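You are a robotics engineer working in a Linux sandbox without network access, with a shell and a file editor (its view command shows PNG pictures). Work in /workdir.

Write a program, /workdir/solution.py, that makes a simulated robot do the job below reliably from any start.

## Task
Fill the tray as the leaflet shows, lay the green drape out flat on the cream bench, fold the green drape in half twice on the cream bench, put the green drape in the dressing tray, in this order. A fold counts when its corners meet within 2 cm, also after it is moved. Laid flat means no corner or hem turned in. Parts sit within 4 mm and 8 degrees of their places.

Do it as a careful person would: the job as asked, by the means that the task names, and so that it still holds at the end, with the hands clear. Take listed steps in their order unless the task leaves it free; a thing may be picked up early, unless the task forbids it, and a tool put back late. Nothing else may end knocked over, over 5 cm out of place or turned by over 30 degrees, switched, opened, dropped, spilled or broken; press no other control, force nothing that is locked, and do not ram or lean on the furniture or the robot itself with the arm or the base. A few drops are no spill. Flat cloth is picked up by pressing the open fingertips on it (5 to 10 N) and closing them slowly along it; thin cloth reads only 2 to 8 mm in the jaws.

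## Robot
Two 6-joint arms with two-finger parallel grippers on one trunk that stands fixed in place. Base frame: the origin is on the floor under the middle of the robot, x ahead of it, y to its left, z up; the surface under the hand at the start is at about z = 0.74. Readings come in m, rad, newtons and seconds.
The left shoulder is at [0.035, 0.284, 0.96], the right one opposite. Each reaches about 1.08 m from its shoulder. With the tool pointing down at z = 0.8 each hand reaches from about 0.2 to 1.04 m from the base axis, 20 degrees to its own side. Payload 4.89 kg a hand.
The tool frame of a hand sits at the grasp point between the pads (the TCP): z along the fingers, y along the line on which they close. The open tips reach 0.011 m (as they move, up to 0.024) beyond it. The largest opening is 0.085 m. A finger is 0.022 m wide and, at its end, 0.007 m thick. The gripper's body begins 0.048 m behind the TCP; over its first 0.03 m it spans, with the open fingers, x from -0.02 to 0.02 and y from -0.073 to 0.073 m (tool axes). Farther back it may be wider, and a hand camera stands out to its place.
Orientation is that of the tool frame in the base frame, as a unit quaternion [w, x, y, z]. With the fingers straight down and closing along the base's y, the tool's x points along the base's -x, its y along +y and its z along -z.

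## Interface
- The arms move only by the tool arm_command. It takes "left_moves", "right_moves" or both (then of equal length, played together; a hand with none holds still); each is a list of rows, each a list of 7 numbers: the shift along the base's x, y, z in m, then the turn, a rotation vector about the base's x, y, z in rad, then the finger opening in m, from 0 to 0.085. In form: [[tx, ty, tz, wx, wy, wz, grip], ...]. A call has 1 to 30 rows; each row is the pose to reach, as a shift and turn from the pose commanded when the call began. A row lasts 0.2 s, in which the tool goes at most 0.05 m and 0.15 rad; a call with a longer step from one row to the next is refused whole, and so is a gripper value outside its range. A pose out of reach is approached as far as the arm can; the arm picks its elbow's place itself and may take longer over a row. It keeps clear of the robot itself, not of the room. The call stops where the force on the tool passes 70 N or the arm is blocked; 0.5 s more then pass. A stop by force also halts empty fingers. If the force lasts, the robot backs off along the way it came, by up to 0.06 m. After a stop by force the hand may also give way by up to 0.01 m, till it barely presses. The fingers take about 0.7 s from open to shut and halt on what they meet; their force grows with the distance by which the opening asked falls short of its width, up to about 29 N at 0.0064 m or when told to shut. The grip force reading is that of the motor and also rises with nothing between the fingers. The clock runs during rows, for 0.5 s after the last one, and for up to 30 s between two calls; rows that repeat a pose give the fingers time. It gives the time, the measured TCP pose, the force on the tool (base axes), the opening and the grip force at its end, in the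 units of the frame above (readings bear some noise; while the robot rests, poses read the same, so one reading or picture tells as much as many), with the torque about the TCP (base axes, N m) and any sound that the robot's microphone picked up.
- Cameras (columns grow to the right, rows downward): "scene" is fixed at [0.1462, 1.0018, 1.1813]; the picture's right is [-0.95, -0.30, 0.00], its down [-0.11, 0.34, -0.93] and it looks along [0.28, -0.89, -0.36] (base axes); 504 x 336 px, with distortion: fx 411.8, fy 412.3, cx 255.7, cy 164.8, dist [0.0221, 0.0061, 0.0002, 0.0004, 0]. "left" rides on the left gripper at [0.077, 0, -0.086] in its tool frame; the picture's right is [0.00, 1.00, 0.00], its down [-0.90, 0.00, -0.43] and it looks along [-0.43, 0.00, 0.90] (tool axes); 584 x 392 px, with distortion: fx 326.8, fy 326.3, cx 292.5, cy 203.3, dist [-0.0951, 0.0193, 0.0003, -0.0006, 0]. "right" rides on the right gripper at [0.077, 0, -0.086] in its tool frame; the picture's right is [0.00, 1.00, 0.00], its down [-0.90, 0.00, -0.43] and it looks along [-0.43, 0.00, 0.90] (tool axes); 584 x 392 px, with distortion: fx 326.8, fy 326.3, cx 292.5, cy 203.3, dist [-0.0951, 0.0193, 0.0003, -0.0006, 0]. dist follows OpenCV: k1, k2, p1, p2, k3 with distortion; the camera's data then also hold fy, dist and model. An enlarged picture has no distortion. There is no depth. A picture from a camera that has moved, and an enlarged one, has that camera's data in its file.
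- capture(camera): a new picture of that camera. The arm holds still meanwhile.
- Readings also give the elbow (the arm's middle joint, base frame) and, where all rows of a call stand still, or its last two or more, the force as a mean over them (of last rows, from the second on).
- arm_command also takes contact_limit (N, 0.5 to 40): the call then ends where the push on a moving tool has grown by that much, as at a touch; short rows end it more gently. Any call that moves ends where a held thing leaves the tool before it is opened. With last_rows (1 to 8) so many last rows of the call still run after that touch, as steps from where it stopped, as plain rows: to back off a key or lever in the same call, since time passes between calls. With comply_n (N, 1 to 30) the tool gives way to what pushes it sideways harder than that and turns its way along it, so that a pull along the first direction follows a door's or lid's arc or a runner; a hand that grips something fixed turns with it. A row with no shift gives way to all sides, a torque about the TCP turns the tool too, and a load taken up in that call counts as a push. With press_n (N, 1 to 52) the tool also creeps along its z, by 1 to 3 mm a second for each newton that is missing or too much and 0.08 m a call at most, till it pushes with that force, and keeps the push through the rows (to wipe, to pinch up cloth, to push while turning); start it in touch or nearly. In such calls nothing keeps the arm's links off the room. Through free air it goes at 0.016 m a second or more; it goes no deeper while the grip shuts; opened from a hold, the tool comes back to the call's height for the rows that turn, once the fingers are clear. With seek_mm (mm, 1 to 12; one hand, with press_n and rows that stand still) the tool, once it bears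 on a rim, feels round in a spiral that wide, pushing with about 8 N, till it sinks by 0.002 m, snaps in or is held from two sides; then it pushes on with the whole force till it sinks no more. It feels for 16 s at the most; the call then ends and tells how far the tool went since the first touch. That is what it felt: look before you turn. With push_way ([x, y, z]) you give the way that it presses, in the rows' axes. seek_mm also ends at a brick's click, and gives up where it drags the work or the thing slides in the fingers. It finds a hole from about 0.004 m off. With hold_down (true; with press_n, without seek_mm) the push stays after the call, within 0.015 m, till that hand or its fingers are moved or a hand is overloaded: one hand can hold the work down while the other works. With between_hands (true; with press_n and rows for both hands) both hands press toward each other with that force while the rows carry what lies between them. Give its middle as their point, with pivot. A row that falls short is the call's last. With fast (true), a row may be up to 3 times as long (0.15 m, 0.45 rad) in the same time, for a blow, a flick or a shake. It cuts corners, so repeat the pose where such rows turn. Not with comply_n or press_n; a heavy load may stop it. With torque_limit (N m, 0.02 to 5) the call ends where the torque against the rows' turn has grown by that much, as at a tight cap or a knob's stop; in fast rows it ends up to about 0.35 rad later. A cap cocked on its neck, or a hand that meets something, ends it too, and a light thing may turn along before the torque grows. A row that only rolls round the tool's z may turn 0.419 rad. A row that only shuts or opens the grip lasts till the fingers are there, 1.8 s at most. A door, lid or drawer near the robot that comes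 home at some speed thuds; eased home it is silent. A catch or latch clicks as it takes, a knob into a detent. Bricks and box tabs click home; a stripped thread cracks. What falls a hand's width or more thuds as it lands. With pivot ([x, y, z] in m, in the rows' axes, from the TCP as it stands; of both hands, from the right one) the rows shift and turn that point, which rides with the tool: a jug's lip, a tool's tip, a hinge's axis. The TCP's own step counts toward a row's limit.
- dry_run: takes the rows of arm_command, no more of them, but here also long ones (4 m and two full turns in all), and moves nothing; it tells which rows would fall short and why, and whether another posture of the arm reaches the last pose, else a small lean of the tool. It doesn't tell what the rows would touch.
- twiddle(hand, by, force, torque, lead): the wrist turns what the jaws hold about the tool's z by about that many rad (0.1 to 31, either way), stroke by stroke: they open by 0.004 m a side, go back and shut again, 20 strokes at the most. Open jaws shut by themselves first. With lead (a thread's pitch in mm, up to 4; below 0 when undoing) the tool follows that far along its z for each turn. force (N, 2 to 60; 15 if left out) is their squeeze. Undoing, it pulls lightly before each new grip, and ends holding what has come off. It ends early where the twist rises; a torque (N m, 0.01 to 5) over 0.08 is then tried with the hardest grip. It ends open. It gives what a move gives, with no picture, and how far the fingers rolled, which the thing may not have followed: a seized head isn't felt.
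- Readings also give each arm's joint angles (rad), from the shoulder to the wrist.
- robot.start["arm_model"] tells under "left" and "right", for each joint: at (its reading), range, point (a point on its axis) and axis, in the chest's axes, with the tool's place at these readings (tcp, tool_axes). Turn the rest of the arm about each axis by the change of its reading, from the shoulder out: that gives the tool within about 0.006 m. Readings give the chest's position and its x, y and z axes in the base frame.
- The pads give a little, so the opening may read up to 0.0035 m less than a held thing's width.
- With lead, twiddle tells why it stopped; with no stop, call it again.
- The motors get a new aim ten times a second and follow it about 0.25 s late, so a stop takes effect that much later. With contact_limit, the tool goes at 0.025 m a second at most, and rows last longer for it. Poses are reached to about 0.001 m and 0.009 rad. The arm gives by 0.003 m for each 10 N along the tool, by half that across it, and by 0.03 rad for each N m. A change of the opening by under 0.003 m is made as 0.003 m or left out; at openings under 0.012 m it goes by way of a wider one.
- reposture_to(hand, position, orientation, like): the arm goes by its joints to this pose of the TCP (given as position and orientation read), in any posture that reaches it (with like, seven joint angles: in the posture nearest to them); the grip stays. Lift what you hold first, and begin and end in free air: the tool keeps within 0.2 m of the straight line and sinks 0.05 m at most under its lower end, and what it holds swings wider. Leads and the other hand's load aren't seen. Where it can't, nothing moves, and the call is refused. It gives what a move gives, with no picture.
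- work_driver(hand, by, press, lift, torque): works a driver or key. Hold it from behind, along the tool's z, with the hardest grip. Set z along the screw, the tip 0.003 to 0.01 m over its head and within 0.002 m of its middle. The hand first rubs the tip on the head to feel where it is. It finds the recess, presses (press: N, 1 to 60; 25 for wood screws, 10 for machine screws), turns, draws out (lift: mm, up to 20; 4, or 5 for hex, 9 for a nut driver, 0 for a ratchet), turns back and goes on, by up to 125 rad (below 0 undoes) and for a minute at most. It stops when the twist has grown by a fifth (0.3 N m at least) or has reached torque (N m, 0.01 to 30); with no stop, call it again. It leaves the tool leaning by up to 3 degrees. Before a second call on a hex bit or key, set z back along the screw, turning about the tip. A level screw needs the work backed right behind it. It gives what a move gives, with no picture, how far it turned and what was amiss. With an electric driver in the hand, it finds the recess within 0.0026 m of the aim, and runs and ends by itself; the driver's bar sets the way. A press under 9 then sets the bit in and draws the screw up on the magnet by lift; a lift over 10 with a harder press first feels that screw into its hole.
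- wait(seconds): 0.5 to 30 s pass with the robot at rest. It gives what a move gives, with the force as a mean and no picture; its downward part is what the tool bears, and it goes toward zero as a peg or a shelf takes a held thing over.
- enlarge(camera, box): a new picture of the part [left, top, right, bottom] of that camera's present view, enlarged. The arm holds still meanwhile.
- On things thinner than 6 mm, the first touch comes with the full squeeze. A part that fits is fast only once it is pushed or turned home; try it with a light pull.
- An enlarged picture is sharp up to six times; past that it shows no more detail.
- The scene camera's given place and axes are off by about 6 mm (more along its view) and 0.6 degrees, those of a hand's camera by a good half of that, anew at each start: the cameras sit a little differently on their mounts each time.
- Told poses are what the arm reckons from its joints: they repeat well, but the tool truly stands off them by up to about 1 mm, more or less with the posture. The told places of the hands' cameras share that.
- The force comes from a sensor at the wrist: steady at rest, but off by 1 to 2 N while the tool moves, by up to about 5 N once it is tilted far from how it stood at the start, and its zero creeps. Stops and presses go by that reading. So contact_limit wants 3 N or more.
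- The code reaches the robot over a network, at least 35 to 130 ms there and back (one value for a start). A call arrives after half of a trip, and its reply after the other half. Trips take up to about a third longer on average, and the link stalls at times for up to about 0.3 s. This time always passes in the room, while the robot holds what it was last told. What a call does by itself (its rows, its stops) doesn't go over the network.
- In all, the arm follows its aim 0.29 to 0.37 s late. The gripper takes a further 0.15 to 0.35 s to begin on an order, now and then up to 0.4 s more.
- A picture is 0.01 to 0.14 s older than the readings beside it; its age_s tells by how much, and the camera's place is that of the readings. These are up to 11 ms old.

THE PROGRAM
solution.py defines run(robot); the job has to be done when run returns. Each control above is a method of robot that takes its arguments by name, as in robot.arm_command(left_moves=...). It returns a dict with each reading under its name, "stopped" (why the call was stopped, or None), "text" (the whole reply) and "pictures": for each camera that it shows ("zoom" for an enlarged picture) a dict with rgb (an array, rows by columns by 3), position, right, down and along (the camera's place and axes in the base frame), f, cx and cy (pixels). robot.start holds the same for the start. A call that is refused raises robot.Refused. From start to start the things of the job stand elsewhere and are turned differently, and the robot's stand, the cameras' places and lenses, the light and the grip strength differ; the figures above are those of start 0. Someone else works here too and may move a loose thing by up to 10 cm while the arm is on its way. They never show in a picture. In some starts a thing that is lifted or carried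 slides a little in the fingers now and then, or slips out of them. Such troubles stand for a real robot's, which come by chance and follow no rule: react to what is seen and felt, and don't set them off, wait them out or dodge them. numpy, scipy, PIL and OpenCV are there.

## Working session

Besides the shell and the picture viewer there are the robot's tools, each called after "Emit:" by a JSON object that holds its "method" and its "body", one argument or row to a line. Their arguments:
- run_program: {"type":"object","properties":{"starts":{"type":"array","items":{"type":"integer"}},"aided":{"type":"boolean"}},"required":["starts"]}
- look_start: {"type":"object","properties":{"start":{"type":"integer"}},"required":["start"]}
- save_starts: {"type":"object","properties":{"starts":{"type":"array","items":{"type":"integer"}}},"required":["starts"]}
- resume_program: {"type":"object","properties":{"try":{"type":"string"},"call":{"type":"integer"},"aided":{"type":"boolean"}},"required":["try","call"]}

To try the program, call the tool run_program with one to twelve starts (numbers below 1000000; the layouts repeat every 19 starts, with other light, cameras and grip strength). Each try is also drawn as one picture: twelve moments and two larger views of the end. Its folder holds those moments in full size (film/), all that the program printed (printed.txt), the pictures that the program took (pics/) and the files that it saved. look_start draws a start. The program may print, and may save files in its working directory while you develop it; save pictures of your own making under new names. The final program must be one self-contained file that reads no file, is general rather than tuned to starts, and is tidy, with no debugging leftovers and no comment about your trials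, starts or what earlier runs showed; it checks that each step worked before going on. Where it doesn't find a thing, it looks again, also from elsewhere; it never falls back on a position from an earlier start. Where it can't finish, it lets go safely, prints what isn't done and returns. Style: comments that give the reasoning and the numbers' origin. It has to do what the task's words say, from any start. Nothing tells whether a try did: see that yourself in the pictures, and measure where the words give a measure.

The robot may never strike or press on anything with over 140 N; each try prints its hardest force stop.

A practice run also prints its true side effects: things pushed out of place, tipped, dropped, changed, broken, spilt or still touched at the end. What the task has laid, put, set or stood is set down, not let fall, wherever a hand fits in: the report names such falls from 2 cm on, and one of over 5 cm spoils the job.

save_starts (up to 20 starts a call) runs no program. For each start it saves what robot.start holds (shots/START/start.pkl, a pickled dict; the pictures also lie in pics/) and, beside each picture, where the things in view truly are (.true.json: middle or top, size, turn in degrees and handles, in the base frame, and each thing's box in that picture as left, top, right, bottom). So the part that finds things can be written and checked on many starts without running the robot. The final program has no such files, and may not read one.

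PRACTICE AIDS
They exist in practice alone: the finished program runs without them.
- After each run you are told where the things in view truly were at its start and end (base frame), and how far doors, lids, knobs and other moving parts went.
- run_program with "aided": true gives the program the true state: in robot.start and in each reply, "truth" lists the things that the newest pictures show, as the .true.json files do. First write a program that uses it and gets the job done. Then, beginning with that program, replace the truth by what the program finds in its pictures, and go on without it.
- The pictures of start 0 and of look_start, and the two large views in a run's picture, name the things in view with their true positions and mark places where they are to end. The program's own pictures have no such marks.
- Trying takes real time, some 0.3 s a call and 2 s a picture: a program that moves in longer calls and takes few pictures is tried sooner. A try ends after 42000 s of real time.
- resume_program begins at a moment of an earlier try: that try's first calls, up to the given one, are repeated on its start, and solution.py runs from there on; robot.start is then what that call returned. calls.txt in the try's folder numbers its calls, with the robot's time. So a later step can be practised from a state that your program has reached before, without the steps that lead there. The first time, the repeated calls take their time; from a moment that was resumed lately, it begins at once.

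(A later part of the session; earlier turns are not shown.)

```bash
cd /workdir; ls; ls src dev; wc -l src/*.py; cat dev/build.sh; cat src/0*.py src/1*.py
```

```text
dev
out
pics
runs
shots
solution.py
src
start0
dev:
base.py
batchA.py
build.sh
c2.py
cam.py
close.py
crop.py
e1.py
e10.py
e11.py
e12.py
e13.py
e14.py
e15.py
e16.py
e17.py
e18.py
e2.py
e3.py
e4.py
e5.py
e6.py
e7.py
e8.py
e9.py
last.py
leaf.py
lib.py
mont.py
probe.py
rounds.py
show.py
show2.py
skip.py
sol_030.py
sol_031.py
sol_032.py
src_032
src_063
t1.py
t10.py
t11.py
t12.py
t13.py
t14.py
t15.py
t16.py
t17.py
t18.py
t19.py
t2.py
t20.py
t21.py
t22.py
t23.py
t24.py
t25.py
t26.py
t27.py
t3.py
t4.py
t5.py
t6.py
t7.py
t8.py
t9.py
tk.py
tops.py
tops.sh
track.py
x_50.py
x_50_mid.py
x_50_s.py
x_drop.py
x_dry.py
x_fold2.py
x_pack.py
x_scoop.py
x_steps.py
x_tent.py
x_top.py
xb.sh
xs.sh

src:
10_core.py
20_parts.py
30_fill.py
40_outline.py
50_drape.py
90_run.py
  408 src/10_core.py
  155 src/20_parts.py
  276 src/30_fill.py
  155 src/40_outline.py
  496 src/50_drape.py
   33 src/90_run.py
 1523 total
#!/bin/bash
# build.sh [extra dev files]: solution.py = src/*.py + extras
cd /workdir; cat src/*.py "$@" > solution.py; python3 -c "import ast;ast.parse(open('solution.py').read())"
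"""Fill the dressing tray, spread the green drape, fold it twice and put it in the tray.

Everything is found with the two hand cameras; the scene camera stands too far off.
Lengths are in metres, angles in degrees, places in the robot's base frame.
"""
import re
from collections import namedtuple

import cv2
import numpy as np
from scipy.ndimage import gaussian_filter, gaussian_filter1d, maximum_filter, maximum_filter1d
from scipy.optimize import least_squares
from scipy.signal import fftconvolve
from scipy.spatial.transform import Rotation

HANDS = ('left', 'right')
BENCH = 0.74                # height of the bench top
OPEN = 0.085                # widest opening of the fingers
TIP = 0.023                 # the nearly shut fingertips reach this far beyond the TCP
HALF_FINGER = 0.011
CAMERA = np.array([0.077, 0, -0.086])       # a hand camera's place in the tool frame


class Snag(Exception):
    """A step did not go as planned: look again and try anew."""


# ---------------------------------------------------------------- geometry

def unit(v):
    return np.asarray(v, float) / np.linalg.norm(v)


def heading(v):
    return np.degrees(np.arctan2(v[1], v[0]))


def toward(angle):
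    return np.array([np.cos(np.radians(angle)), np.sin(np.radians(angle))])


def turned(v, angle):
    c, s = toward(angle)
    return np.asarray(v, float) @ np.array([[c, s], [-s, c]])


def distance(a, b):
    return np.linalg.norm(np.subtract(a, b), axis=-1)


def wrapped(angle):
    return (angle + 180) % 360 - 180


def off_segment(points, a, b):
    """How far points lie from the stretch between a and b."""
    along = np.clip((points - a) @ (b - a) / max((b - a) @ (b - a), 1e-9), 0, 1)
    return distance(points, a + np.multiply.outer(along, b - a))


# A pose is [x, y, z, yaw, tilt x, tilt y, opening]. At yaw 0 the fingers close along y and
# the camera is on the robot's side; the tilt is the way in which the fingertips lean.
# Blending these numbers never turns the wrist the long way round, past its stop.
YAW, TILT, GRIP = 3, slice(4, 6), 6
FINGERS_DOWN = Rotation.from_quat([0, 1, 0, 0])


def pose(xy, z, yaw=0, tilt=(0, 0), grip=0):
    return np.array([xy[0], xy[1], z, yaw, tilt[0], tilt[1], grip], float)


def changed(p, xy=None, z=None, rise=0, grip=None):
    return pose(p[:2] if xy is None else xy, (p[2] if z is None else z) + rise, p[YAW], p[TILT],
                p[GRIP] if grip is None else grip)


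def attitude(p):
    lean = Rotation.from_rotvec(np.radians([p[5], -p[4], 0]))
    return lean * Rotation.from_euler('z', p[YAW], degrees=True) * FINGERS_DOWN


# From the arm model: each arm's first axis, 0.242 from the TCP back to the wrist, and the
# wrist's two offsets. Upper arm and forearm span 0.817; 0.80 keeps the elbow a little bent.
ARM_BASE = {'left': np.array([0.06, 0.42, 0.96]), 'right': np.array([0.06, -0.42, 0.96])}


def reachable(hand, p, spare=0):
    fingers = attitude(p).apply([0, 0, 1])
    wrist = p[:3] - 0.242 * fingers - ARM_BASE[hand]
    aside = np.degrees(np.arcsin(min(1, 0.134 / np.hypot(*wrist[:2]))))
    normal = np.append(toward(heading(wrist) + 90 + (aside if hand == 'left' else -aside)), 0)
    span = wrist + 0.1 * unit(np.cross(normal, fingers))
    return np.linalg.norm(span - normal * (span @ normal)) < 0.80 - spare


def leaned(hand, p):
    """The pose, with the fingers leaning outward as far as the reach demands."""
    outward = unit(p[:2] - ARM_BASE[hand][:2])
    for lean in range(0, 71, 2):
        q = pose(p, p[2], p[YAW], p[TILT] + lean * outward, p[GRIP])
        if reachable(hand, q):
            return q
    raise Snag(f'{np.round(p[:3], 2)} is out of reach of the {hand} hand')


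def fingertips(p):
    """Where the fingertips meet a level top: from 10 degrees of pitch on, with one edge only."""
    axes = attitude(p)
    edge = np.clip(-axes.apply([1, 0, 0])[2] / np.sin(np.radians(10)), -1, 1)
    return p[:3] + axes.apply([edge * HALF_FINGER, 0, TIP])


def by_tips(p):
    """The pose that has its fingertips where p has its TCP."""
    q = p.copy()
    q[:3] += p[:3] - fingertips(p)
    return q


def tilted_about(p, tilt, point):
    """The pose with that much more tilt, turned about a point given in the tool frame."""
    q = p.copy()
    q[TILT] += tilt
    q[:3] += attitude(p).apply(point) - attitude(q).apply(point)
    return q


def at_tips(p):
    """The pose with the middle of its fingertips, at the height of their lowest edge, for the TCP."""
    return changed(p, p[:3] + attitude(p).apply([0, 0, TIP]), fingertips(p)[2])


def tips_at(hand, p):
    """The reverse, leaning as far as the reach demands, and with the wrist clear of the trunk."""
    p = p.copy()
    p[4] = min(p[4], np.degrees((p[0] - 0.335) / 0.265))
    p[TILT] = leaned(hand, 2 * p - at_tips(p))[TILT]
    return 2 * p - at_tips(p)


# ---------------------------------------------------------------- the arms

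class Arms:
    """Moves the hands through absolute poses and keeps the latest readings."""

    def __init__(self, robot):
        self.robot = robot
        self.state = robot.start
        self.aim = {hand: self.measured(hand) for hand in HANDS}

    def width(self, hand):
        return self.state[hand + '_grip_width']

    def load(self, hand):
        return np.array([self.state[hand + '_ft_force'], self.state[hand + '_ft_torque']])

    def measured(self, hand):
        w, *vector = self.state[hand + '_orientation']
        axes = Rotation.from_quat([*vector, w])
        fingers = axes.apply([0, 0, 1])
        tilt = np.degrees(np.arccos(np.clip(-fingers[2], -1, 1))) * toward(heading(fingers))
        upright = (attitude(pose((0, 0), 0, 0, tilt)) * FINGERS_DOWN.inv()).inv() * axes
        place = self.state[hand + '_position']
        return pose(place, place[2], heading(upright.apply([-1, 0, 0])), tilt,
                    min(OPEN, self.width(hand)))

    def _rows(self, paths, step, turn=0.14):
        """Cut the legs of the paths, which run in step, into rows that the robot accepts."""
        legs = np.array([[self.aim[h]] + [leaned(h, p) for p in paths[h]] for h in paths])
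        rows = []
        for a, b in zip(legs.swapaxes(0, 1), legs.swapaxes(0, 1)[1:]):
            swing = np.radians(np.linalg.norm((b - a)[:, YAW:GRIP], axis=1).max())
            count = max(distance(a[:, :3], b[:, :3]).max() / step, swing / turn, 1)
            rows += list(np.linspace(a, b, int(np.ceil(count - 1e-6)) + 1)[1:])
        return np.array(rows)

    def _relative(self, hands, rows):
        moves = {}
        for i, hand in enumerate(hands):
            now = self.aim[hand]
            moves[hand + '_moves'] = [
                [*(p[:3] - now[:3]).tolist(),
                 *(attitude(p) * attitude(now).inv()).as_rotvec().tolist(),
                 float(np.clip(p[GRIP], 0, OPEN))] for p in rows[:, i]]
        return moves

    def can(self, paths):
        """Whether the arms can follow these paths without meeting a stop or each other."""
        try:
            rows = self._rows(paths, step=0.3, turn=0.8)
            return 'short' not in self.robot.dry_run(**self._relative(paths, rows))['text']
        except (Snag, self.robot.Refused):
            return False

    def move(self, paths, step=0.045, hold=None, **options):
        """Follow the paths, `step` a row. True if a touch (contact_limit) ended the move.

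        `hold` is the least opening that still means that the load is in the fingers."""
        rows = self._rows(paths, step)
        while len(rows):
            part, rows = rows[:30], rows[30:]
            try:
                self.state = self.robot.arm_command(**self._relative(paths, part), **options)
            except self.robot.Refused as refusal:
                self._step_back(paths)
                raise Snag(f'a move was refused: {refusal}')
            stop = self.state['stopped']
            short = re.search(r'out of reach.*?row (\d+)', self.state['text'])
            for i, hand in enumerate(paths):
                self.aim[hand] = part[int(short[1]) - 1 if short else -1, i].copy()
                if not short:
                    self._settle(hand, bool(stop) or 'press_n' in options)
            if short:
                self._step_back(paths)
                raise Snag('an arm cannot get there')
            if hold is not None and min(map(self.width, paths)) < hold:
                raise Snag('the load slipped out of the fingers')
            if stop and 'left the tool' in stop:
                # Cloth that settles in the jaws is taken for a lost load: carry on from there.
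                done = int(re.search(r'row (\d+)', stop)[1])
                rest = np.concatenate([part[min(done, len(part) - 1):], rows])
                rows = self._rows({h: rest[:, i] for i, h in enumerate(paths)}, 0.045)
            elif stop and 'contact_limit' in options and re.search('as was asked|its limit', stop):
                return True
            elif stop and 'seek_mm' not in options:
                raise Snag('the arm was stopped: ' + stop)
        return False

    def _settle(self, hand, interrupted):
        """After a stop or a press the robot aims at where it is, not at the last row."""
        aim, real = self.aim[hand], self.measured(hand)
        if interrupted or distance(aim[:3], real[:3]) > 0.0015:
            aim[:3] = real[:3]
        if (attitude(aim) * attitude(real).inv()).magnitude() > 0.012:
            aim[:GRIP] = real[:GRIP]

    def _step_back(self, hands):
        """Bring an aim that is out of reach back to where the hand is."""
        back = np.array([[changed(self.measured(h), grip=self.aim[h][GRIP]) for h in hands]])
        self.state = self.robot.arm_command(**self._relative(hands, back), fast=True)
        self.aim.update(zip(hands, back[0]))

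    def go(self, hand, *poses, **options):
        return self.move({hand: poses}, **options)

    def rise(self, hands, height, **options):
        """Straight up to at least that height."""
        low = [h for h in hands if self.aim[h][2] < height - 0.002]
        if low:
            self.move({h: [changed(self.aim[h], z=height)] for h in low}, **options)

    def grip(self, hands, opening, rows=1, **options):
        self.move({h: [changed(self.aim[h], grip=g)
                       for g in np.linspace(self.aim[h][GRIP], opening, rows + 1)[1:]]
                   for h in hands}, **options)


# ---------------------------------------------------------------- the cameras

class Patch:
    """A picture laid onto a level plane; its first axis runs along x, its second along y."""

    def __init__(self, picture, low, high, z, pixel):
        self.low, self.pixel = np.asarray(low, float), pixel
        axes = [np.arange(a, b, pixel) for a, b in zip(low, high)]
        self.xy = np.stack(np.meshgrid(*axes, indexing='ij'), -1)
        where = picture.pixels(self.xy, z).astype(np.float32)
        self.rgb = cv2.remap(picture.rgb, where, None, cv2.INTER_LINEAR)
        self.seen = cv2.remap(picture.clear, where, None, cv2.INTER_NEAREST) > 0
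        # Red and blue against green, as logarithms: shade leaves them nearly as they are, and
        # taking away the bench's own values removes the colour cast. The 4 tames dark noise.
        logs = np.log(self.rgb + 4)
        self.tint = logs[..., ::2] - logs[..., 1:2] - picture.eye.bench_tint

    def complete(self, other):
        """Fill in what was hidden from another picture of the same area."""
        hidden = ~self.seen
        for mine, theirs in ((self.rgb, other.rgb), (self.tint, other.tint), (self.seen, other.seen)):
            mine[hidden] = theirs[hidden]

    def index(self, xy):
        return tuple(np.clip(np.int32(np.round((xy - self.low) / self.pixel)), 0,
                             np.subtract(self.seen.shape, 1)).T)

    def like(self, colour):
        """1 where the colour (tint, and its spread) is seen, falling to 0 elsewhere."""
        tint, spread = colour
        return np.exp(-np.sum(((self.tint - tint) / spread) ** 4, -1)) * self.seen

    def outlines(self, mask):
        """The borders of a mask's blobs, largest first, each running anticlockwise."""
        found, _ = cv2.findContours(mask.astype(np.uint8), cv2.RETR_EXTERNAL, cv2.CHAIN_APPROX_NONE)
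        found = sorted(found, key=cv2.contourArea, reverse=True)
        return [self.low + c[:, 0, ::-1] * self.pixel for c in found]


class Picture:
    def __init__(self, eye, shot, opening):
        self.eye, self.shot = eye, shot
        self.rgb = cv2.GaussianBlur(shot['rgb'].astype(np.float32), (0, 0), 0.6)
        # Blank out the robot's own fingers, a little generously. These are the columns
        # (from the middle) and rows of one finger; its tip moves 2.65 px for each mm of opening.
        self.clear = np.ones(self.rgb.shape[:2], np.uint8)
        inner = 1325 * opening - 8
        finger = np.array([[inner, 246], [inner + 50, 246], [inner + 125, 325], [320, 345],
                           [320, 400], [inner + 15, 400], [inner, 320]])
        for side in (-1, 1):
            cv2.fillPoly(self.clear, [np.int32(finger * [side, 1] + [shot['cx'], 0])], 0)

    def place(self, mount=None):
        """The camera's true place and axes, given its error (turn, shift) on the mount."""
        mount = self.eye.mount if mount is None else mount
        axes = np.array([self.shot[k] for k in ('right', 'down', 'along')], float)
        return (self.shot['position'] + mount[3:] @ axes,
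                Rotation.from_rotvec(mount[:3]).as_matrix() @ axes)

    def pixels(self, xy, z, mount=None):
        origin, axes = self.place(mount)
        local = (xy - origin[:2]) @ axes[:, :2].T + (z - origin[2]) * axes[:, 2]
        x, y = np.clip(np.moveaxis(local[..., :2] / np.maximum(local[..., 2:], 1e-3), -1, 0), -2, 2)
        k1, k2, p1, p2, k3 = self.shot['dist']
        r2 = x * x + y * y
        radial = 1 + r2 * (k1 + r2 * (k2 + r2 * k3))
        u = x * radial + 2 * p1 * x * y + p2 * (r2 + 2 * x * x)
        v = y * radial + 2 * p2 * x * y + p1 * (r2 + 2 * y * y)
        return np.stack([self.shot['f'] * u + self.shot['cx'],
                         self.shot['fy'] * v + self.shot['cy']], -1)

    def around(self, xy, half, z, pixel):
        return Patch(self, np.subtract(xy, half), np.add(xy, half), z, pixel)


class Eye:
    """A hand's camera, with what has been learnt of its mount and its colour cast."""

    def __init__(self, arms, hand):
        self.arms, self.hand = arms, hand
        self.mount = np.zeros(6)
        self.bench_tint = np.zeros(2)

    def look(self):
        shot = self.arms.robot.capture(camera=self.hand)['pictures'][self.hand]
        return Picture(self, shot, self.arms.width(self.hand))

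    def look_from(self, xy, z, yaw=0, pitch=0):
        """Take the camera to that place, with the fingers open, and look."""
        p = pose(xy, z, yaw, pitch * toward(yaw), OPEN)
        p[:3] -= attitude(p).apply(CAMERA)
        self.arms.go(self.hand, p)
        return self.look()

    def look_at(self, xy, aside=(0, 0)):
        """A close picture from above, or from that much aside, with the fingers out of the way."""
        height = 0.28
        return self.look_from(xy + aside, BENCH + height, pitch=-15 - np.degrees(aside[0] / height))

    def learn_cast(self, picture):
        """The bench fills a good third of the space where it can stand, and is the yellowest there."""
        self.bench_tint = np.zeros(2)
        patch = Patch(picture, (0.56, -0.47), (1.0, 0.5), BENCH, 0.005)
        tint = patch.tint[patch.seen]
        yellow = tint[:, 0] - tint[:, 1]
        self.bench_tint = np.median(tint[np.abs(yellow - np.percentile(yellow, 85)) < 0.08], 0)

    def learn_mount(self, sightings, pattern, z):
        """Fit the mount to a rigid pattern that was seen from several sides.

        Each sighting is (picture, indices into the pattern, where they seemed to be).
        Gives the pattern's place and turn."""
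        seen = [(pic, pattern[which], pic.pixels(xy, z)) for pic, which, xy in sightings]
        # The mount is off by about 0.35 degrees and 3.5 mm; a sighting by 0.3 px.
        doubt = np.array([0.006] * 3 + [0.0035] * 3 + [1, 1, 45])
        first = np.r_[np.zeros(6), np.mean(sightings[0][2] - seen[0][1], 0), 0]

        def misfit(v):
            errors = [pic.pixels(v[6:8] + turned(points, v[8]), z, v[:6]) - at
                      for pic, points, at in seen]
            return np.r_[np.concatenate(errors).ravel() / 0.3, (v - first) / doubt]

        fit = least_squares(misfit, first, x_scale=doubt, loss='soft_l1', f_scale=2)
        self.mount = fit.x[:6]
        return fit.x[6:8], fit.x[8]


def band_pass(image, fine, coarse):
    image = image.astype(np.float32)
    return cv2.GaussianBlur(image, (0, 0), fine) - cv2.GaussianBlur(image, (0, 0), coarse)


def match_round(picture, guess, z, radius, depth, leeway, feature, hollow=False):
    """Find an upright cylinder, or a hole, whose top is at height z, to a fraction of a mm.

    Its outline as seen from this camera is matched to the edges of feature(patch).
    Gives its centre and the step that the feature makes across the outline."""
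    pixel, half = 0.0003, radius + 0.014
    origin, _ = picture.place()
    grid = picture.around(guess, half, z, pixel).xy
    discs = []
    for below in np.linspace(0, depth, 6):
        shrink = (origin[2] - z) / (origin[2] - z + below)
        discs.append(distance(grid, origin[:2] + (guess - origin[:2]) * shrink) < radius * shrink)
    # A hole shows its wall, and its floor where top and bottom overlap; a solid shows its side.
    shape = discs[0] * (0.4 + 0.6 * discs[-1]) if hollow else np.any(discs, 0)
    kernel = band_pass(shape, 2, 6)
    patch = picture.around(guess, half + leeway, z, pixel)
    score = cv2.matchTemplate(feature(patch).astype(np.float32), kernel, cv2.TM_CCORR)
    best = np.unravel_index(score.argmax(), score.shape)
    return patch.xy[best] + half, score.max() / np.sum(kernel * shape)cat: 'src/0*.py': No such file or directory
```

```bash
cd /workdir; cat src/20_parts.py src/30_fill.py
```

```text
# ---------------------------------------------------------------- the tray and the parts

# Colours as (tint, spread), with the bench at tint 0.
STEEL = (-0.08, 0.26), (0.25, 0.18)
INSERT_BLUE = (-0.41, 0.70), (0.18, 0.14)
CAP_BLUE = (-0.62, 0.72), (0.32, 0.25)
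CAP_YELLOW = (0.15, -1.2), (0.22, 0.65)
CAP_RED = (0.95, 0.05), (0.45, 0.25)

# The tray is 0.27 by 0.40 and 0.022 high, with a floor 0.004 thick. Places in it are taken
# from its middle: the insert fills its right third, and the drape goes beside that.
TRAY_HALF = np.array([0.135, 0.2])
TRAY_TOP, TRAY_FLOOR = BENCH + 0.022, BENCH + 0.004
INSERT_MIDDLE, INSERT_SIZE = np.array([0, -0.135]), np.array([0.262, 0.122])
DRAPE_PLACE = np.array([0, 0.06])

# A part is recognised by its top: the colour, radius and depth of its cap, or a pot's inside.
# `grasp` is the TCP's height over its foot: the pads take the straight wall near the top.
Part = namedtuple('Part', 'name colour top_radius top_depth radius height grasp hole')
PARTS = [       # in the leaflet's order, each with the hole that the leaflet gives it
    Part('first gallipot', STEEL, 0.0255, 0, 0.025, 0.040, 0.042, (-0.008, -0.112)),
    Part('second gallipot', STEEL, 0.0255, 0, 0.025, 0.040, 0.042, (-0.088, -0.112)),
    Part('iodine vial', CAP_YELLOW, 0.011, 0.012, 0.016, 0.078, 0.055, (0.082, -0.105)),
    Part('spirit vial', CAP_BLUE, 0.011, 0.012, 0.016, 0.078, 0.055, (0.082, -0.165)),
    Part('suture tube', CAP_RED, 0.013, 0.012, 0.013, 0.077, 0.055, (-0.048, -0.172)),
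]
HOLES = np.array([part.hole for part in PARTS])
HOVER = BENCH + 0.135       # a TCP at this height has its fingertips 35 mm over the vials


class Tray:
    def __init__(self, middle, yaw):
        self.middle, self.yaw = middle, yaw

    def at(self, xy):
        return self.middle + turned(xy, self.yaw)

    def gap(self, xy):
        """How far outside the tray's rim these points are; below 0 inside it."""
        return np.max(np.abs(turned(xy - self.middle, -self.yaw)) - TRAY_HALF, -1)

    def ground(self, xy):
        """The height of what a thing at that place rests on."""
        if self.gap(xy) > 0:
            return BENCH
        on_insert = turned(xy - self.middle, -self.yaw)[1] < INSERT_MIDDLE[1] + INSERT_SIZE[1] / 2
        return TRAY_TOP if on_insert else TRAY_FLOOR


def find_insert(picture):
    """The tray's place to some 5 mm, from the outline of its blue insert."""
    patch = Patch(picture, (0.3, -0.75), (1.15, 0.1), TRAY_TOP, 0.002)
    mask = cv2.morphologyEx((patch.like(INSERT_BLUE) > 0.3).astype(np.uint8), cv2.MORPH_CLOSE,
                            np.ones((3, 3)))
    for outline in patch.outlines(mask)[:4]:
        middle, size, angle = cv2.minAreaRect(outline.astype(np.float32))
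        if np.abs(sorted(size, reverse=True) - INSERT_SIZE).max() < 0.025:
            yaw = (angle + (90 if size[0] > size[1] else 0)) % 180 - 90
            return Tray(middle - turned(INSERT_MIDDLE, yaw), yaw)
    return None


def find_hole(picture, part, guess, leeway):
    def not_insert(patch):
        blue = patch.rgb[..., 2] - patch.rgb[..., 0]
        return np.clip(1 - blue / max(np.percentile(blue, 70), 1), 0, 1)

    xy, step = match_round(picture, guess, TRAY_TOP, part.radius + 0.0012, TRAY_TOP - TRAY_FLOOR,
                           leeway, not_insert, hollow=True)
    return xy if step > 0.3 else None


def find_top(picture, part, guess, leeway, foot=BENCH):
    xy, step = match_round(picture, guess, foot + part.height, part.top_radius, part.top_depth,
                           leeway, lambda patch: patch.like(part.colour))
    return xy if step > 0.45 else None


def find_discs(patch, part, allowed):
    """Where a survey shows that part's top: a disc of its colour with none of it around."""
    reach = int((part.top_radius + 0.012) / patch.pixel)
    away = np.hypot(*np.mgrid[-reach:reach + 1, -reach:reach + 1]) * patch.pixel
    disc, ring = away < part.top_radius - 0.001, away > part.top_radius + 0.004
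    score = cv2.filter2D(patch.like(part.colour), -1, disc / disc.sum() - ring / ring.sum())
    score[~allowed] = 0
    found = []
    while score.max() > 0.55:
        found.append(patch.xy[np.unravel_index(score.argmax(), score.shape)])
        score[distance(patch.xy, found[-1]) < 0.04] = 0
    return found


def edges(image, faint):
    """Edges as complex numbers of twice their angle, so that light and dark count alike.

    Their size goes from 0 to 1 as the step for each pixel passes `faint`."""
    image = np.atleast_3d(image).astype(np.float32)
    slope = [gaussian_filter(image, (1, 1, 0), order) for order in ((1, 0, 0), (0, 1, 0))]
    field = np.mean((slope[0] + 1j * slope[1]) ** 2, -1)
    return field / (np.abs(field) + faint ** 2)


def find_alike(picture, part, low, high, ground, pixel):
    """Places between those corners that look like the part, upright or on its side, best first.

    It may lie on steel, so its outline is matched, and the colour only of a cap. Each place is
    (match from 0 to 1, middle, heading from its top to its foot or None if it stands)."""
    reach = np.arange(-round(0.05 / pixel), round(0.05 / pixel) + 1) * pixel
    grid, found = np.stack(np.meshgrid(reach, reach, indexing='ij'), -1), []
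    for z, headings in ((part.height, [None]), (part.radius, range(0, 360, 6))):
        patch = Patch(picture, low, high, ground + z, pixel)
        seen = cv2.erode(patch.seen.astype(np.uint8), np.ones((7, 7)))
        field, colour = edges(np.log(patch.rgb + 4), 0.012) * seen, patch.like(part.colour)
        scores = []
        for to_foot in headings:
            if to_foot is None:
                shape = cap = distance(grid, 0) < part.top_radius
            else:
                along, aside = np.moveaxis(turned(grid, -to_foot) + [part.height / 2, 0], -1, 0)
                # A vial reaches its full width two cap depths under its top.
                width = np.interp(along, [1.4 * part.top_depth, 2 * part.top_depth],
                                  [part.top_radius, part.radius])
                shape = (along > 0) & (along < part.height) & (np.abs(aside) < width)
                cap = shape & (along < part.top_depth)
            rim = np.conj(edges(shape, 0.3))
            score = fftconvolve(field, rim[::-1, ::-1], 'same').real / np.abs(rim).sum()
            if part.top_depth:
                score = (score + cv2.filter2D(colour, -1, cap / cap.sum())) / 2
            scores.append(score)
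        best, which = np.max(scores, 0), np.argmax(scores, 0)
        peaks = np.argwhere((best > 0.4) & (best == maximum_filter(best, len(reach) // 2)))
        found += [(best[i, j], patch.xy[i, j], headings[which[i, j]]) for i, j in peaks]
    return sorted(found, key=lambda place: -place[0])


def find_changed(picture, before, part, low, high):
    """Where the part may have got to: places that look like it, and did not look so before."""
    now, then = [Patch(p, low, high, BENCH + part.radius, 0.002) for p in (picture, before)]
    both, ratio = now.seen & then.seen, np.log((now.rgb + 4) / (then.rgb + 4))
    # The median is the change of exposure. What stood still differs by up to 0.06, a part by 0.12 or more.
    change = gaussian_filter(np.abs(ratio - np.median(ratio[both], 0)).mean(-1) * both, 7)
    places = [(match, change[now.index(xy)], xy)
              for match, xy, _ in find_alike(picture, part, low, high, BENCH, 0.002)]
    places.sort(key=lambda place: -place[0] - 3 * min(place[1], 0.2))
    return [xy for _, changed_by, xy in places if changed_by > 0.08]


def find_front(picture, guess_y):
    """The x of the bench's front edge: the nearest line behind which all is cream."""
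    patch = Patch(picture, (0.3, guess_y - 0.25), (0.7, guess_y + 0.45), BENCH, 0.001)
    cream = patch.like(((0, 0), (0.08, 0.09))).sum(1) / np.maximum(patch.seen.sum(1), 1)
    rising = gaussian_filter1d(cream, 2, order=1)
    return patch.xy[np.argmax(rising > 0.6 * rising.max()) + 2, 0, 0]


class Bench:
    """The robot at its work place: the arms, their cameras, and where bench and tray are."""

    def __init__(self, robot):
        self.arms = Arms(robot)
        self.eyes = {hand: Eye(self.arms, hand) for hand in HANDS}
        self.tray = None
        self.front = None           # the x of the bench's front edge
        self.first_survey = None

    def park(self, hand):
        """Out of the other hand's way and view."""
        self.arms.rise([hand], HOVER)
        place = (0.5, 0.55) if hand == 'left' else (0.5, self.tray.middle[1] - 0.12)
        self.arms.go(hand, pose(place, 1.05, grip=OPEN))

    def find_tray(self):
        """Look for the tray; a place known more exactly is kept unless the tray has moved."""
        self.arms.rise(['right'], HOVER)
        eye = self.eyes['right']
        for place in ((0.5, -0.33), (0.4, -0.2), (0.4, -0.5), (0.62, -0.33)):
            picture = eye.look_from(place, 1.3)
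            if self.front is None:
                eye.learn_cast(picture)
            tray = find_insert(picture)
            if tray:
                if self.front is None or distance(tray.at(HOLES), self.tray.at(HOLES)).max() > 0.008:
                    self.tray = tray
                return picture
        raise Snag('the tray is not to be seen')

    def learn_right_camera(self, overview):
        """The holes leave 1 mm of play, less than the camera is off: fit it to those holes."""
        eye, sightings = self.eyes['right'], []
        pictures = [eye.look_from(self.tray.at(INSERT_MIDDLE) - 0.11 * toward(yaw), 1.016, yaw)
                    for yaw in (-80, 0, 90)]
        for picture in pictures + [overview]:
            holes = [find_hole(picture, part, self.tray.at(part.hole), 0.018) for part in PARTS]
            which = [i for i, hole in enumerate(holes) if hole is not None]
            if len(which) >= 3:
                sightings.append((picture, which, np.array([holes[i] for i in which])))
        if len(sightings) < 3:
            raise Snag('the holes of the insert are not to be seen')
        self.tray = Tray(*eye.learn_mount(sightings, HOLES, TRAY_TOP))
        for picture, which, _ in sightings:
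            i = which[0]
            hole = find_hole(picture, PARTS[i], self.tray.at(HOLES[i]), 0.018)
            if hole is None or distance(hole, self.tray.at(HOLES[i])) > 0.003:
                eye.mount = np.zeros(6)
                raise Snag('the views of the tray disagree')

    def survey(self, shift=(0, 0)):
        """A picture of the tray and the strip of bench around it."""
        self.arms.rise(['right'], HOVER)
        place = self.tray.middle + [-0.2, 0.05] + shift
        return self.eyes['right'].look_from(place, 1.28, pitch=-15)

    def get_bearings(self):
        self.park('left')
        self.learn_right_camera(self.find_tray())
        self.first_survey = self.survey()
        self.front = find_front(self.first_survey, self.tray.middle[1])


class Filler:
    """Puts the five parts into the insert with the right hand."""

    VIEWPOINTS = (0, 0), (0.1, 0.15), (0.1, -0.15)

    def __init__(self, bench):
        self.bench, self.arms, self.eye = bench, bench.arms, bench.eyes['right']
        self.tried, self.placed = [], []
        self.others = []        # (xy, top height) of what stands about, from the latest survey
        self.held = None        # the part in the fingers, and the pose in which it was taken

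    # -- looking

    def strip(self):
        """Two corners of the area in which the parts are looked for."""
        front, y = self.bench.front, self.bench.tray.middle[1]
        return (front - 0.04, y - 0.42), (front + 0.42, y + 0.6)

    def within(self, xy):
        """The leaflet, which pictures the same parts, begins 0.43 behind the front edge."""
        return (xy[..., 0] > self.bench.front) & (xy[..., 0] < self.bench.front + 0.39)

    def standing(self, picture, part):
        patch = Patch(picture, *self.strip(), BENCH + part.height, 0.0015)
        return find_discs(patch, part, (self.bench.tray.gap(patch.xy) > 0) & self.within(patch.xy))

    def note_others(self, picture, xy):
        self.others = [(other, BENCH + kind.height) for kind in PARTS[1:]
                       for other in self.standing(picture, kind) if distance(other, xy) > 0.03]
        self.others += [(self.bench.tray.at(p.hole), TRAY_FLOOR + p.height) for p in self.placed]

    def locate(self, part):
        """Where it stands on the bench: first from afar, then from right over it."""
        for shift in self.VIEWPOINTS:
            picture = self.bench.survey(shift)
            for xy in self.standing(picture, part):
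                self.note_others(picture, xy)
                for _ in range(3):
                    self.arms.go('right', self.hover(part, xy))
                    guess, xy = xy, find_top(self.eye.look(), part, xy, 0.025)
                    if xy is None:
                        raise Snag(f'the {part.name} is not where it was')
                    if distance(xy, guess) < 0.006:
                        return xy
        raise Snag(f'the {part.name} is not to be seen')

    def inspect(self, part, xy):
        """From right over that place: the part's middle and the heading to its foot, or None."""
        for _ in range(2):
            found = find_alike(self.eye.look_at(xy), part, xy - 0.08, xy + 0.08,
                               self.bench.tray.ground(xy), 0.001)
            # A cap's colour adds to the match, so more is asked of parts that have one.
            found = [place[1:] for place in found
                     if place[0] > (0.6 if part.top_depth else 0.52) and distance(place[1], xy) < 0.028]
            if not found:
                return None
            xy, to_foot = found[0]
        if to_foot is not None and not part.top_depth:
            to_foot = max(to_foot, to_foot + 180, key=lambda way: self.end_shade(part, xy, way))
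        return xy, to_foot

    def end_shade(self, pot, xy, way):
        """How bright one end of a lying pot looks; the open end is far darker than the foot."""
        picture = self.eye.look_at(xy, 0.1 * toward(way))
        end = picture.around(xy + pot.height / 2 * toward(way), 0.004,
                             self.bench.tray.ground(xy) + pot.radius, 0.001)
        return end.rgb.mean() / picture.rgb.mean()

    def is_seated(self, part):
        """Seen from aside, the part's top stands well off the hole, which is as round."""
        hole = self.bench.tray.at(part.hole)
        self.arms.rise(['right'], HOVER)
        found = find_alike(self.eye.look_at(hole, (-0.13, 0)), part, hole - 0.06, hole + 0.06,
                           TRAY_FLOOR, 0.001)
        return any(match > 0.6 and to_foot is None and distance(xy, hole) < 0.007
                   for match, xy, to_foot in found)

    # -- handling

    def hover(self, part, xy):
        """Over it, at the yaw at which the open fingers keep clear of the rim and of other parts."""
        def room(yaw):
            fingers = xy + np.outer([-0.05, 0.05], toward(yaw + 90))
            gaps = [distance(fingers, other).min() - 0.025 for other, _ in self.others]
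            return min(0.025, np.abs(self.bench.tray.gap(fingers)).min(), *gaps)
        return pose(xy, HOVER, max((0, 30, -30, 60, -60, 90), key=room), grip=2 * part.radius + 0.024)

    def squeeze(self, part):
        self.arms.grip(['right'], 0)
        self.held = part, self.arms.aim['right']
        if abs(self.arms.width('right') - 2 * part.radius) > 0.0035:
            self.let_go()
            raise Snag(f'the fingers missed the {part.name}')

    def pick(self, part, hover, z):
        """Down to that height, or to just short of what the fingertips meet, and grip."""
        self.arms.go('right', hover)
        if self.arms.go('right', changed(hover, z=z), step=0.02, contact_limit=8):
            self.arms.go('right', changed(self.arms.aim['right'], rise=0.003))
            if self.arms.aim['right'][2] > z + 0.025:
                self.arms.rise(['right'], HOVER)
                raise Snag(f'something is in the way at the {part.name}')
        self.squeeze(part)

    def carry(self, xy, yaw=0):
        """To that place, 2 cm over whatever is on the way and no higher, in case it slips."""
        part, start = self.held[0], self.arms.aim['right']
        tops = [top for other, top in self.others if off_segment(other, start[:2], xy) < 0.07]
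        z = max(tops + [TRAY_TOP]) + 0.02 + part.grasp
        self.arms.go('right', changed(start, z=max(z, start[2])), pose(xy, z, yaw), hold=part.radius)

    def lower(self, z):
        """Down till the part touches, which it should at that height; gives by how much it is higher."""
        self.arms.go('right', changed(self.arms.aim['right'], z=z - 0.004), step=0.005, contact_limit=5,
                     hold=self.held[0].radius)
        return self.arms.aim['right'][2] - z

    def let_go(self):
        part, self.held = self.held[0], None
        self.arms.grip(['right'], 2 * part.radius + 0.016)
        self.arms.rise(['right'], HOVER)

    def put_back(self):
        """After a mishap: set down what is still held where it was taken."""
        if self.held and self.arms.width('right') > self.held[0].radius:
            taken = self.held[1]
            self.carry(taken[:2], taken[YAW])
            self.arms.go('right', changed(taken, z=self.arms.aim['right'][2]))
            self.lower(taken[2])
            self.let_go()
        self.held = None

    def stand_up(self, part, xy, to_foot):
        """Lay the part on the tray's free floor, grip it aslant there, and turn it upright.

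        The hand pitches between 35 and -55 degrees: farther, its camera or its body would touch."""
        stem = max(part.height / 2, 0.031)      # from the foot, which must land before the fingers
        over_ground, spot = TIP + 0.004, self.bench.tray.at((-0.06, 0.09))
        yaw = (to_foot + 90) % 180 - 90
        pitches = (35, -55) if abs(wrapped(to_foot - yaw)) < 90 else (-55, 35)
        lying, upright = [pose(spot, TRAY_FLOOR + over_ground, -90, pitch * toward(-90)) for pitch in pitches]
        hover = pose(xy + (part.height / 2 - stem) * toward(to_foot), HOVER, yaw, grip=2 * part.radius + 0.018)
        self.pick(part, hover, self.bench.tray.ground(xy) + over_ground)
        self.carry(spot, -90)
        self.lower(lying[2])
        self.arms.grip(['right'], 2 * part.radius + 0.008)
        self.arms.go('right', changed(lying, grip=2 * part.radius + 0.008))
        self.squeeze(part)
        self.arms.go('right', changed(lying, rise=0.04), changed(upright, rise=0.04), hold=part.radius)
        self.lower(TRAY_FLOOR + stem - 0.008)
        self.let_go()
        return spot

    def retrieve(self, part):
        """Where a part stands that has slipped or been moved, once it is upright; else None."""
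        for shift in self.VIEWPOINTS:
            picture = self.bench.survey(shift)
            places = [xy for xy in find_changed(picture, self.bench.first_survey, part, *self.strip())
                      if self.within(xy) and all(distance(xy, self.bench.tray.at(p.hole)) > 0.025
                                                 for p in self.placed)]
            for guess in places[:3]:
                found = self.inspect(part, guess)
                if found:
                    self.note_others(picture, found[0])
                    if found[1] is not None:
                        found = self.inspect(part, self.stand_up(part, *found))
                    if not found or found[1] is not None:
                        raise Snag(f'the {part.name} does not stand')
                    return found[0]
            if self.standing(picture, part):
                break
        return None

    def insert(self, part):
        hole = self.bench.tray.at(part.hole)
        # From a little beyond the hole the camera sees it past the part's foot.
        self.carry(hole + [0.03 if part.top_depth else 0.045, 0])
        hole = find_hole(self.eye.look(), part, hole, 0.01)
        if hole is None:
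            raise Snag(f'the hole for the {part.name} is not where it was')
        above = self.arms.aim['right']
        self.arms.go('right', changed(above, hole), pose(hole, TRAY_TOP + part.grasp + 0.015),
                     step=0.03, hold=part.radius)
        if self.lower(TRAY_FLOOR + part.grasp) > 0.008:
            self.arms.go('right', *[self.arms.aim['right']] * 3, press_n=10, seek_mm=4, hold=part.radius)
            if self.arms.aim['right'][2] - part.grasp > TRAY_TOP - 0.004:
                raise Snag(f'the {part.name} did not go into its hole')
        self.let_go()

    def place(self, part):
        again = part in self.tried
        self.tried.append(part)
        if again:
            self.put_back()
            self.bench.find_tray()
        if not (again and self.is_seated(part)):
            xy = self.retrieve(part) if again else None
            xy = self.locate(part) if xy is None else xy
            in_a_hole = distance(self.bench.tray.at(HOLES), xy).min() < 0.012
            ground = TRAY_FLOOR if in_a_hole else self.bench.tray.ground(xy)
            self.pick(part, self.hover(part, xy), ground + part.grasp)
            self.insert(part)
            if not self.is_seated(part):
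                raise Snag(f'the {part.name} does not sit in its hole')
        self.placed.append(part)

    def check(self):
        """Keep only those as placed that are still seen in their holes."""
        self.bench.park('left')
        self.placed = [part for part in self.placed if self.is_seated(part)]
```

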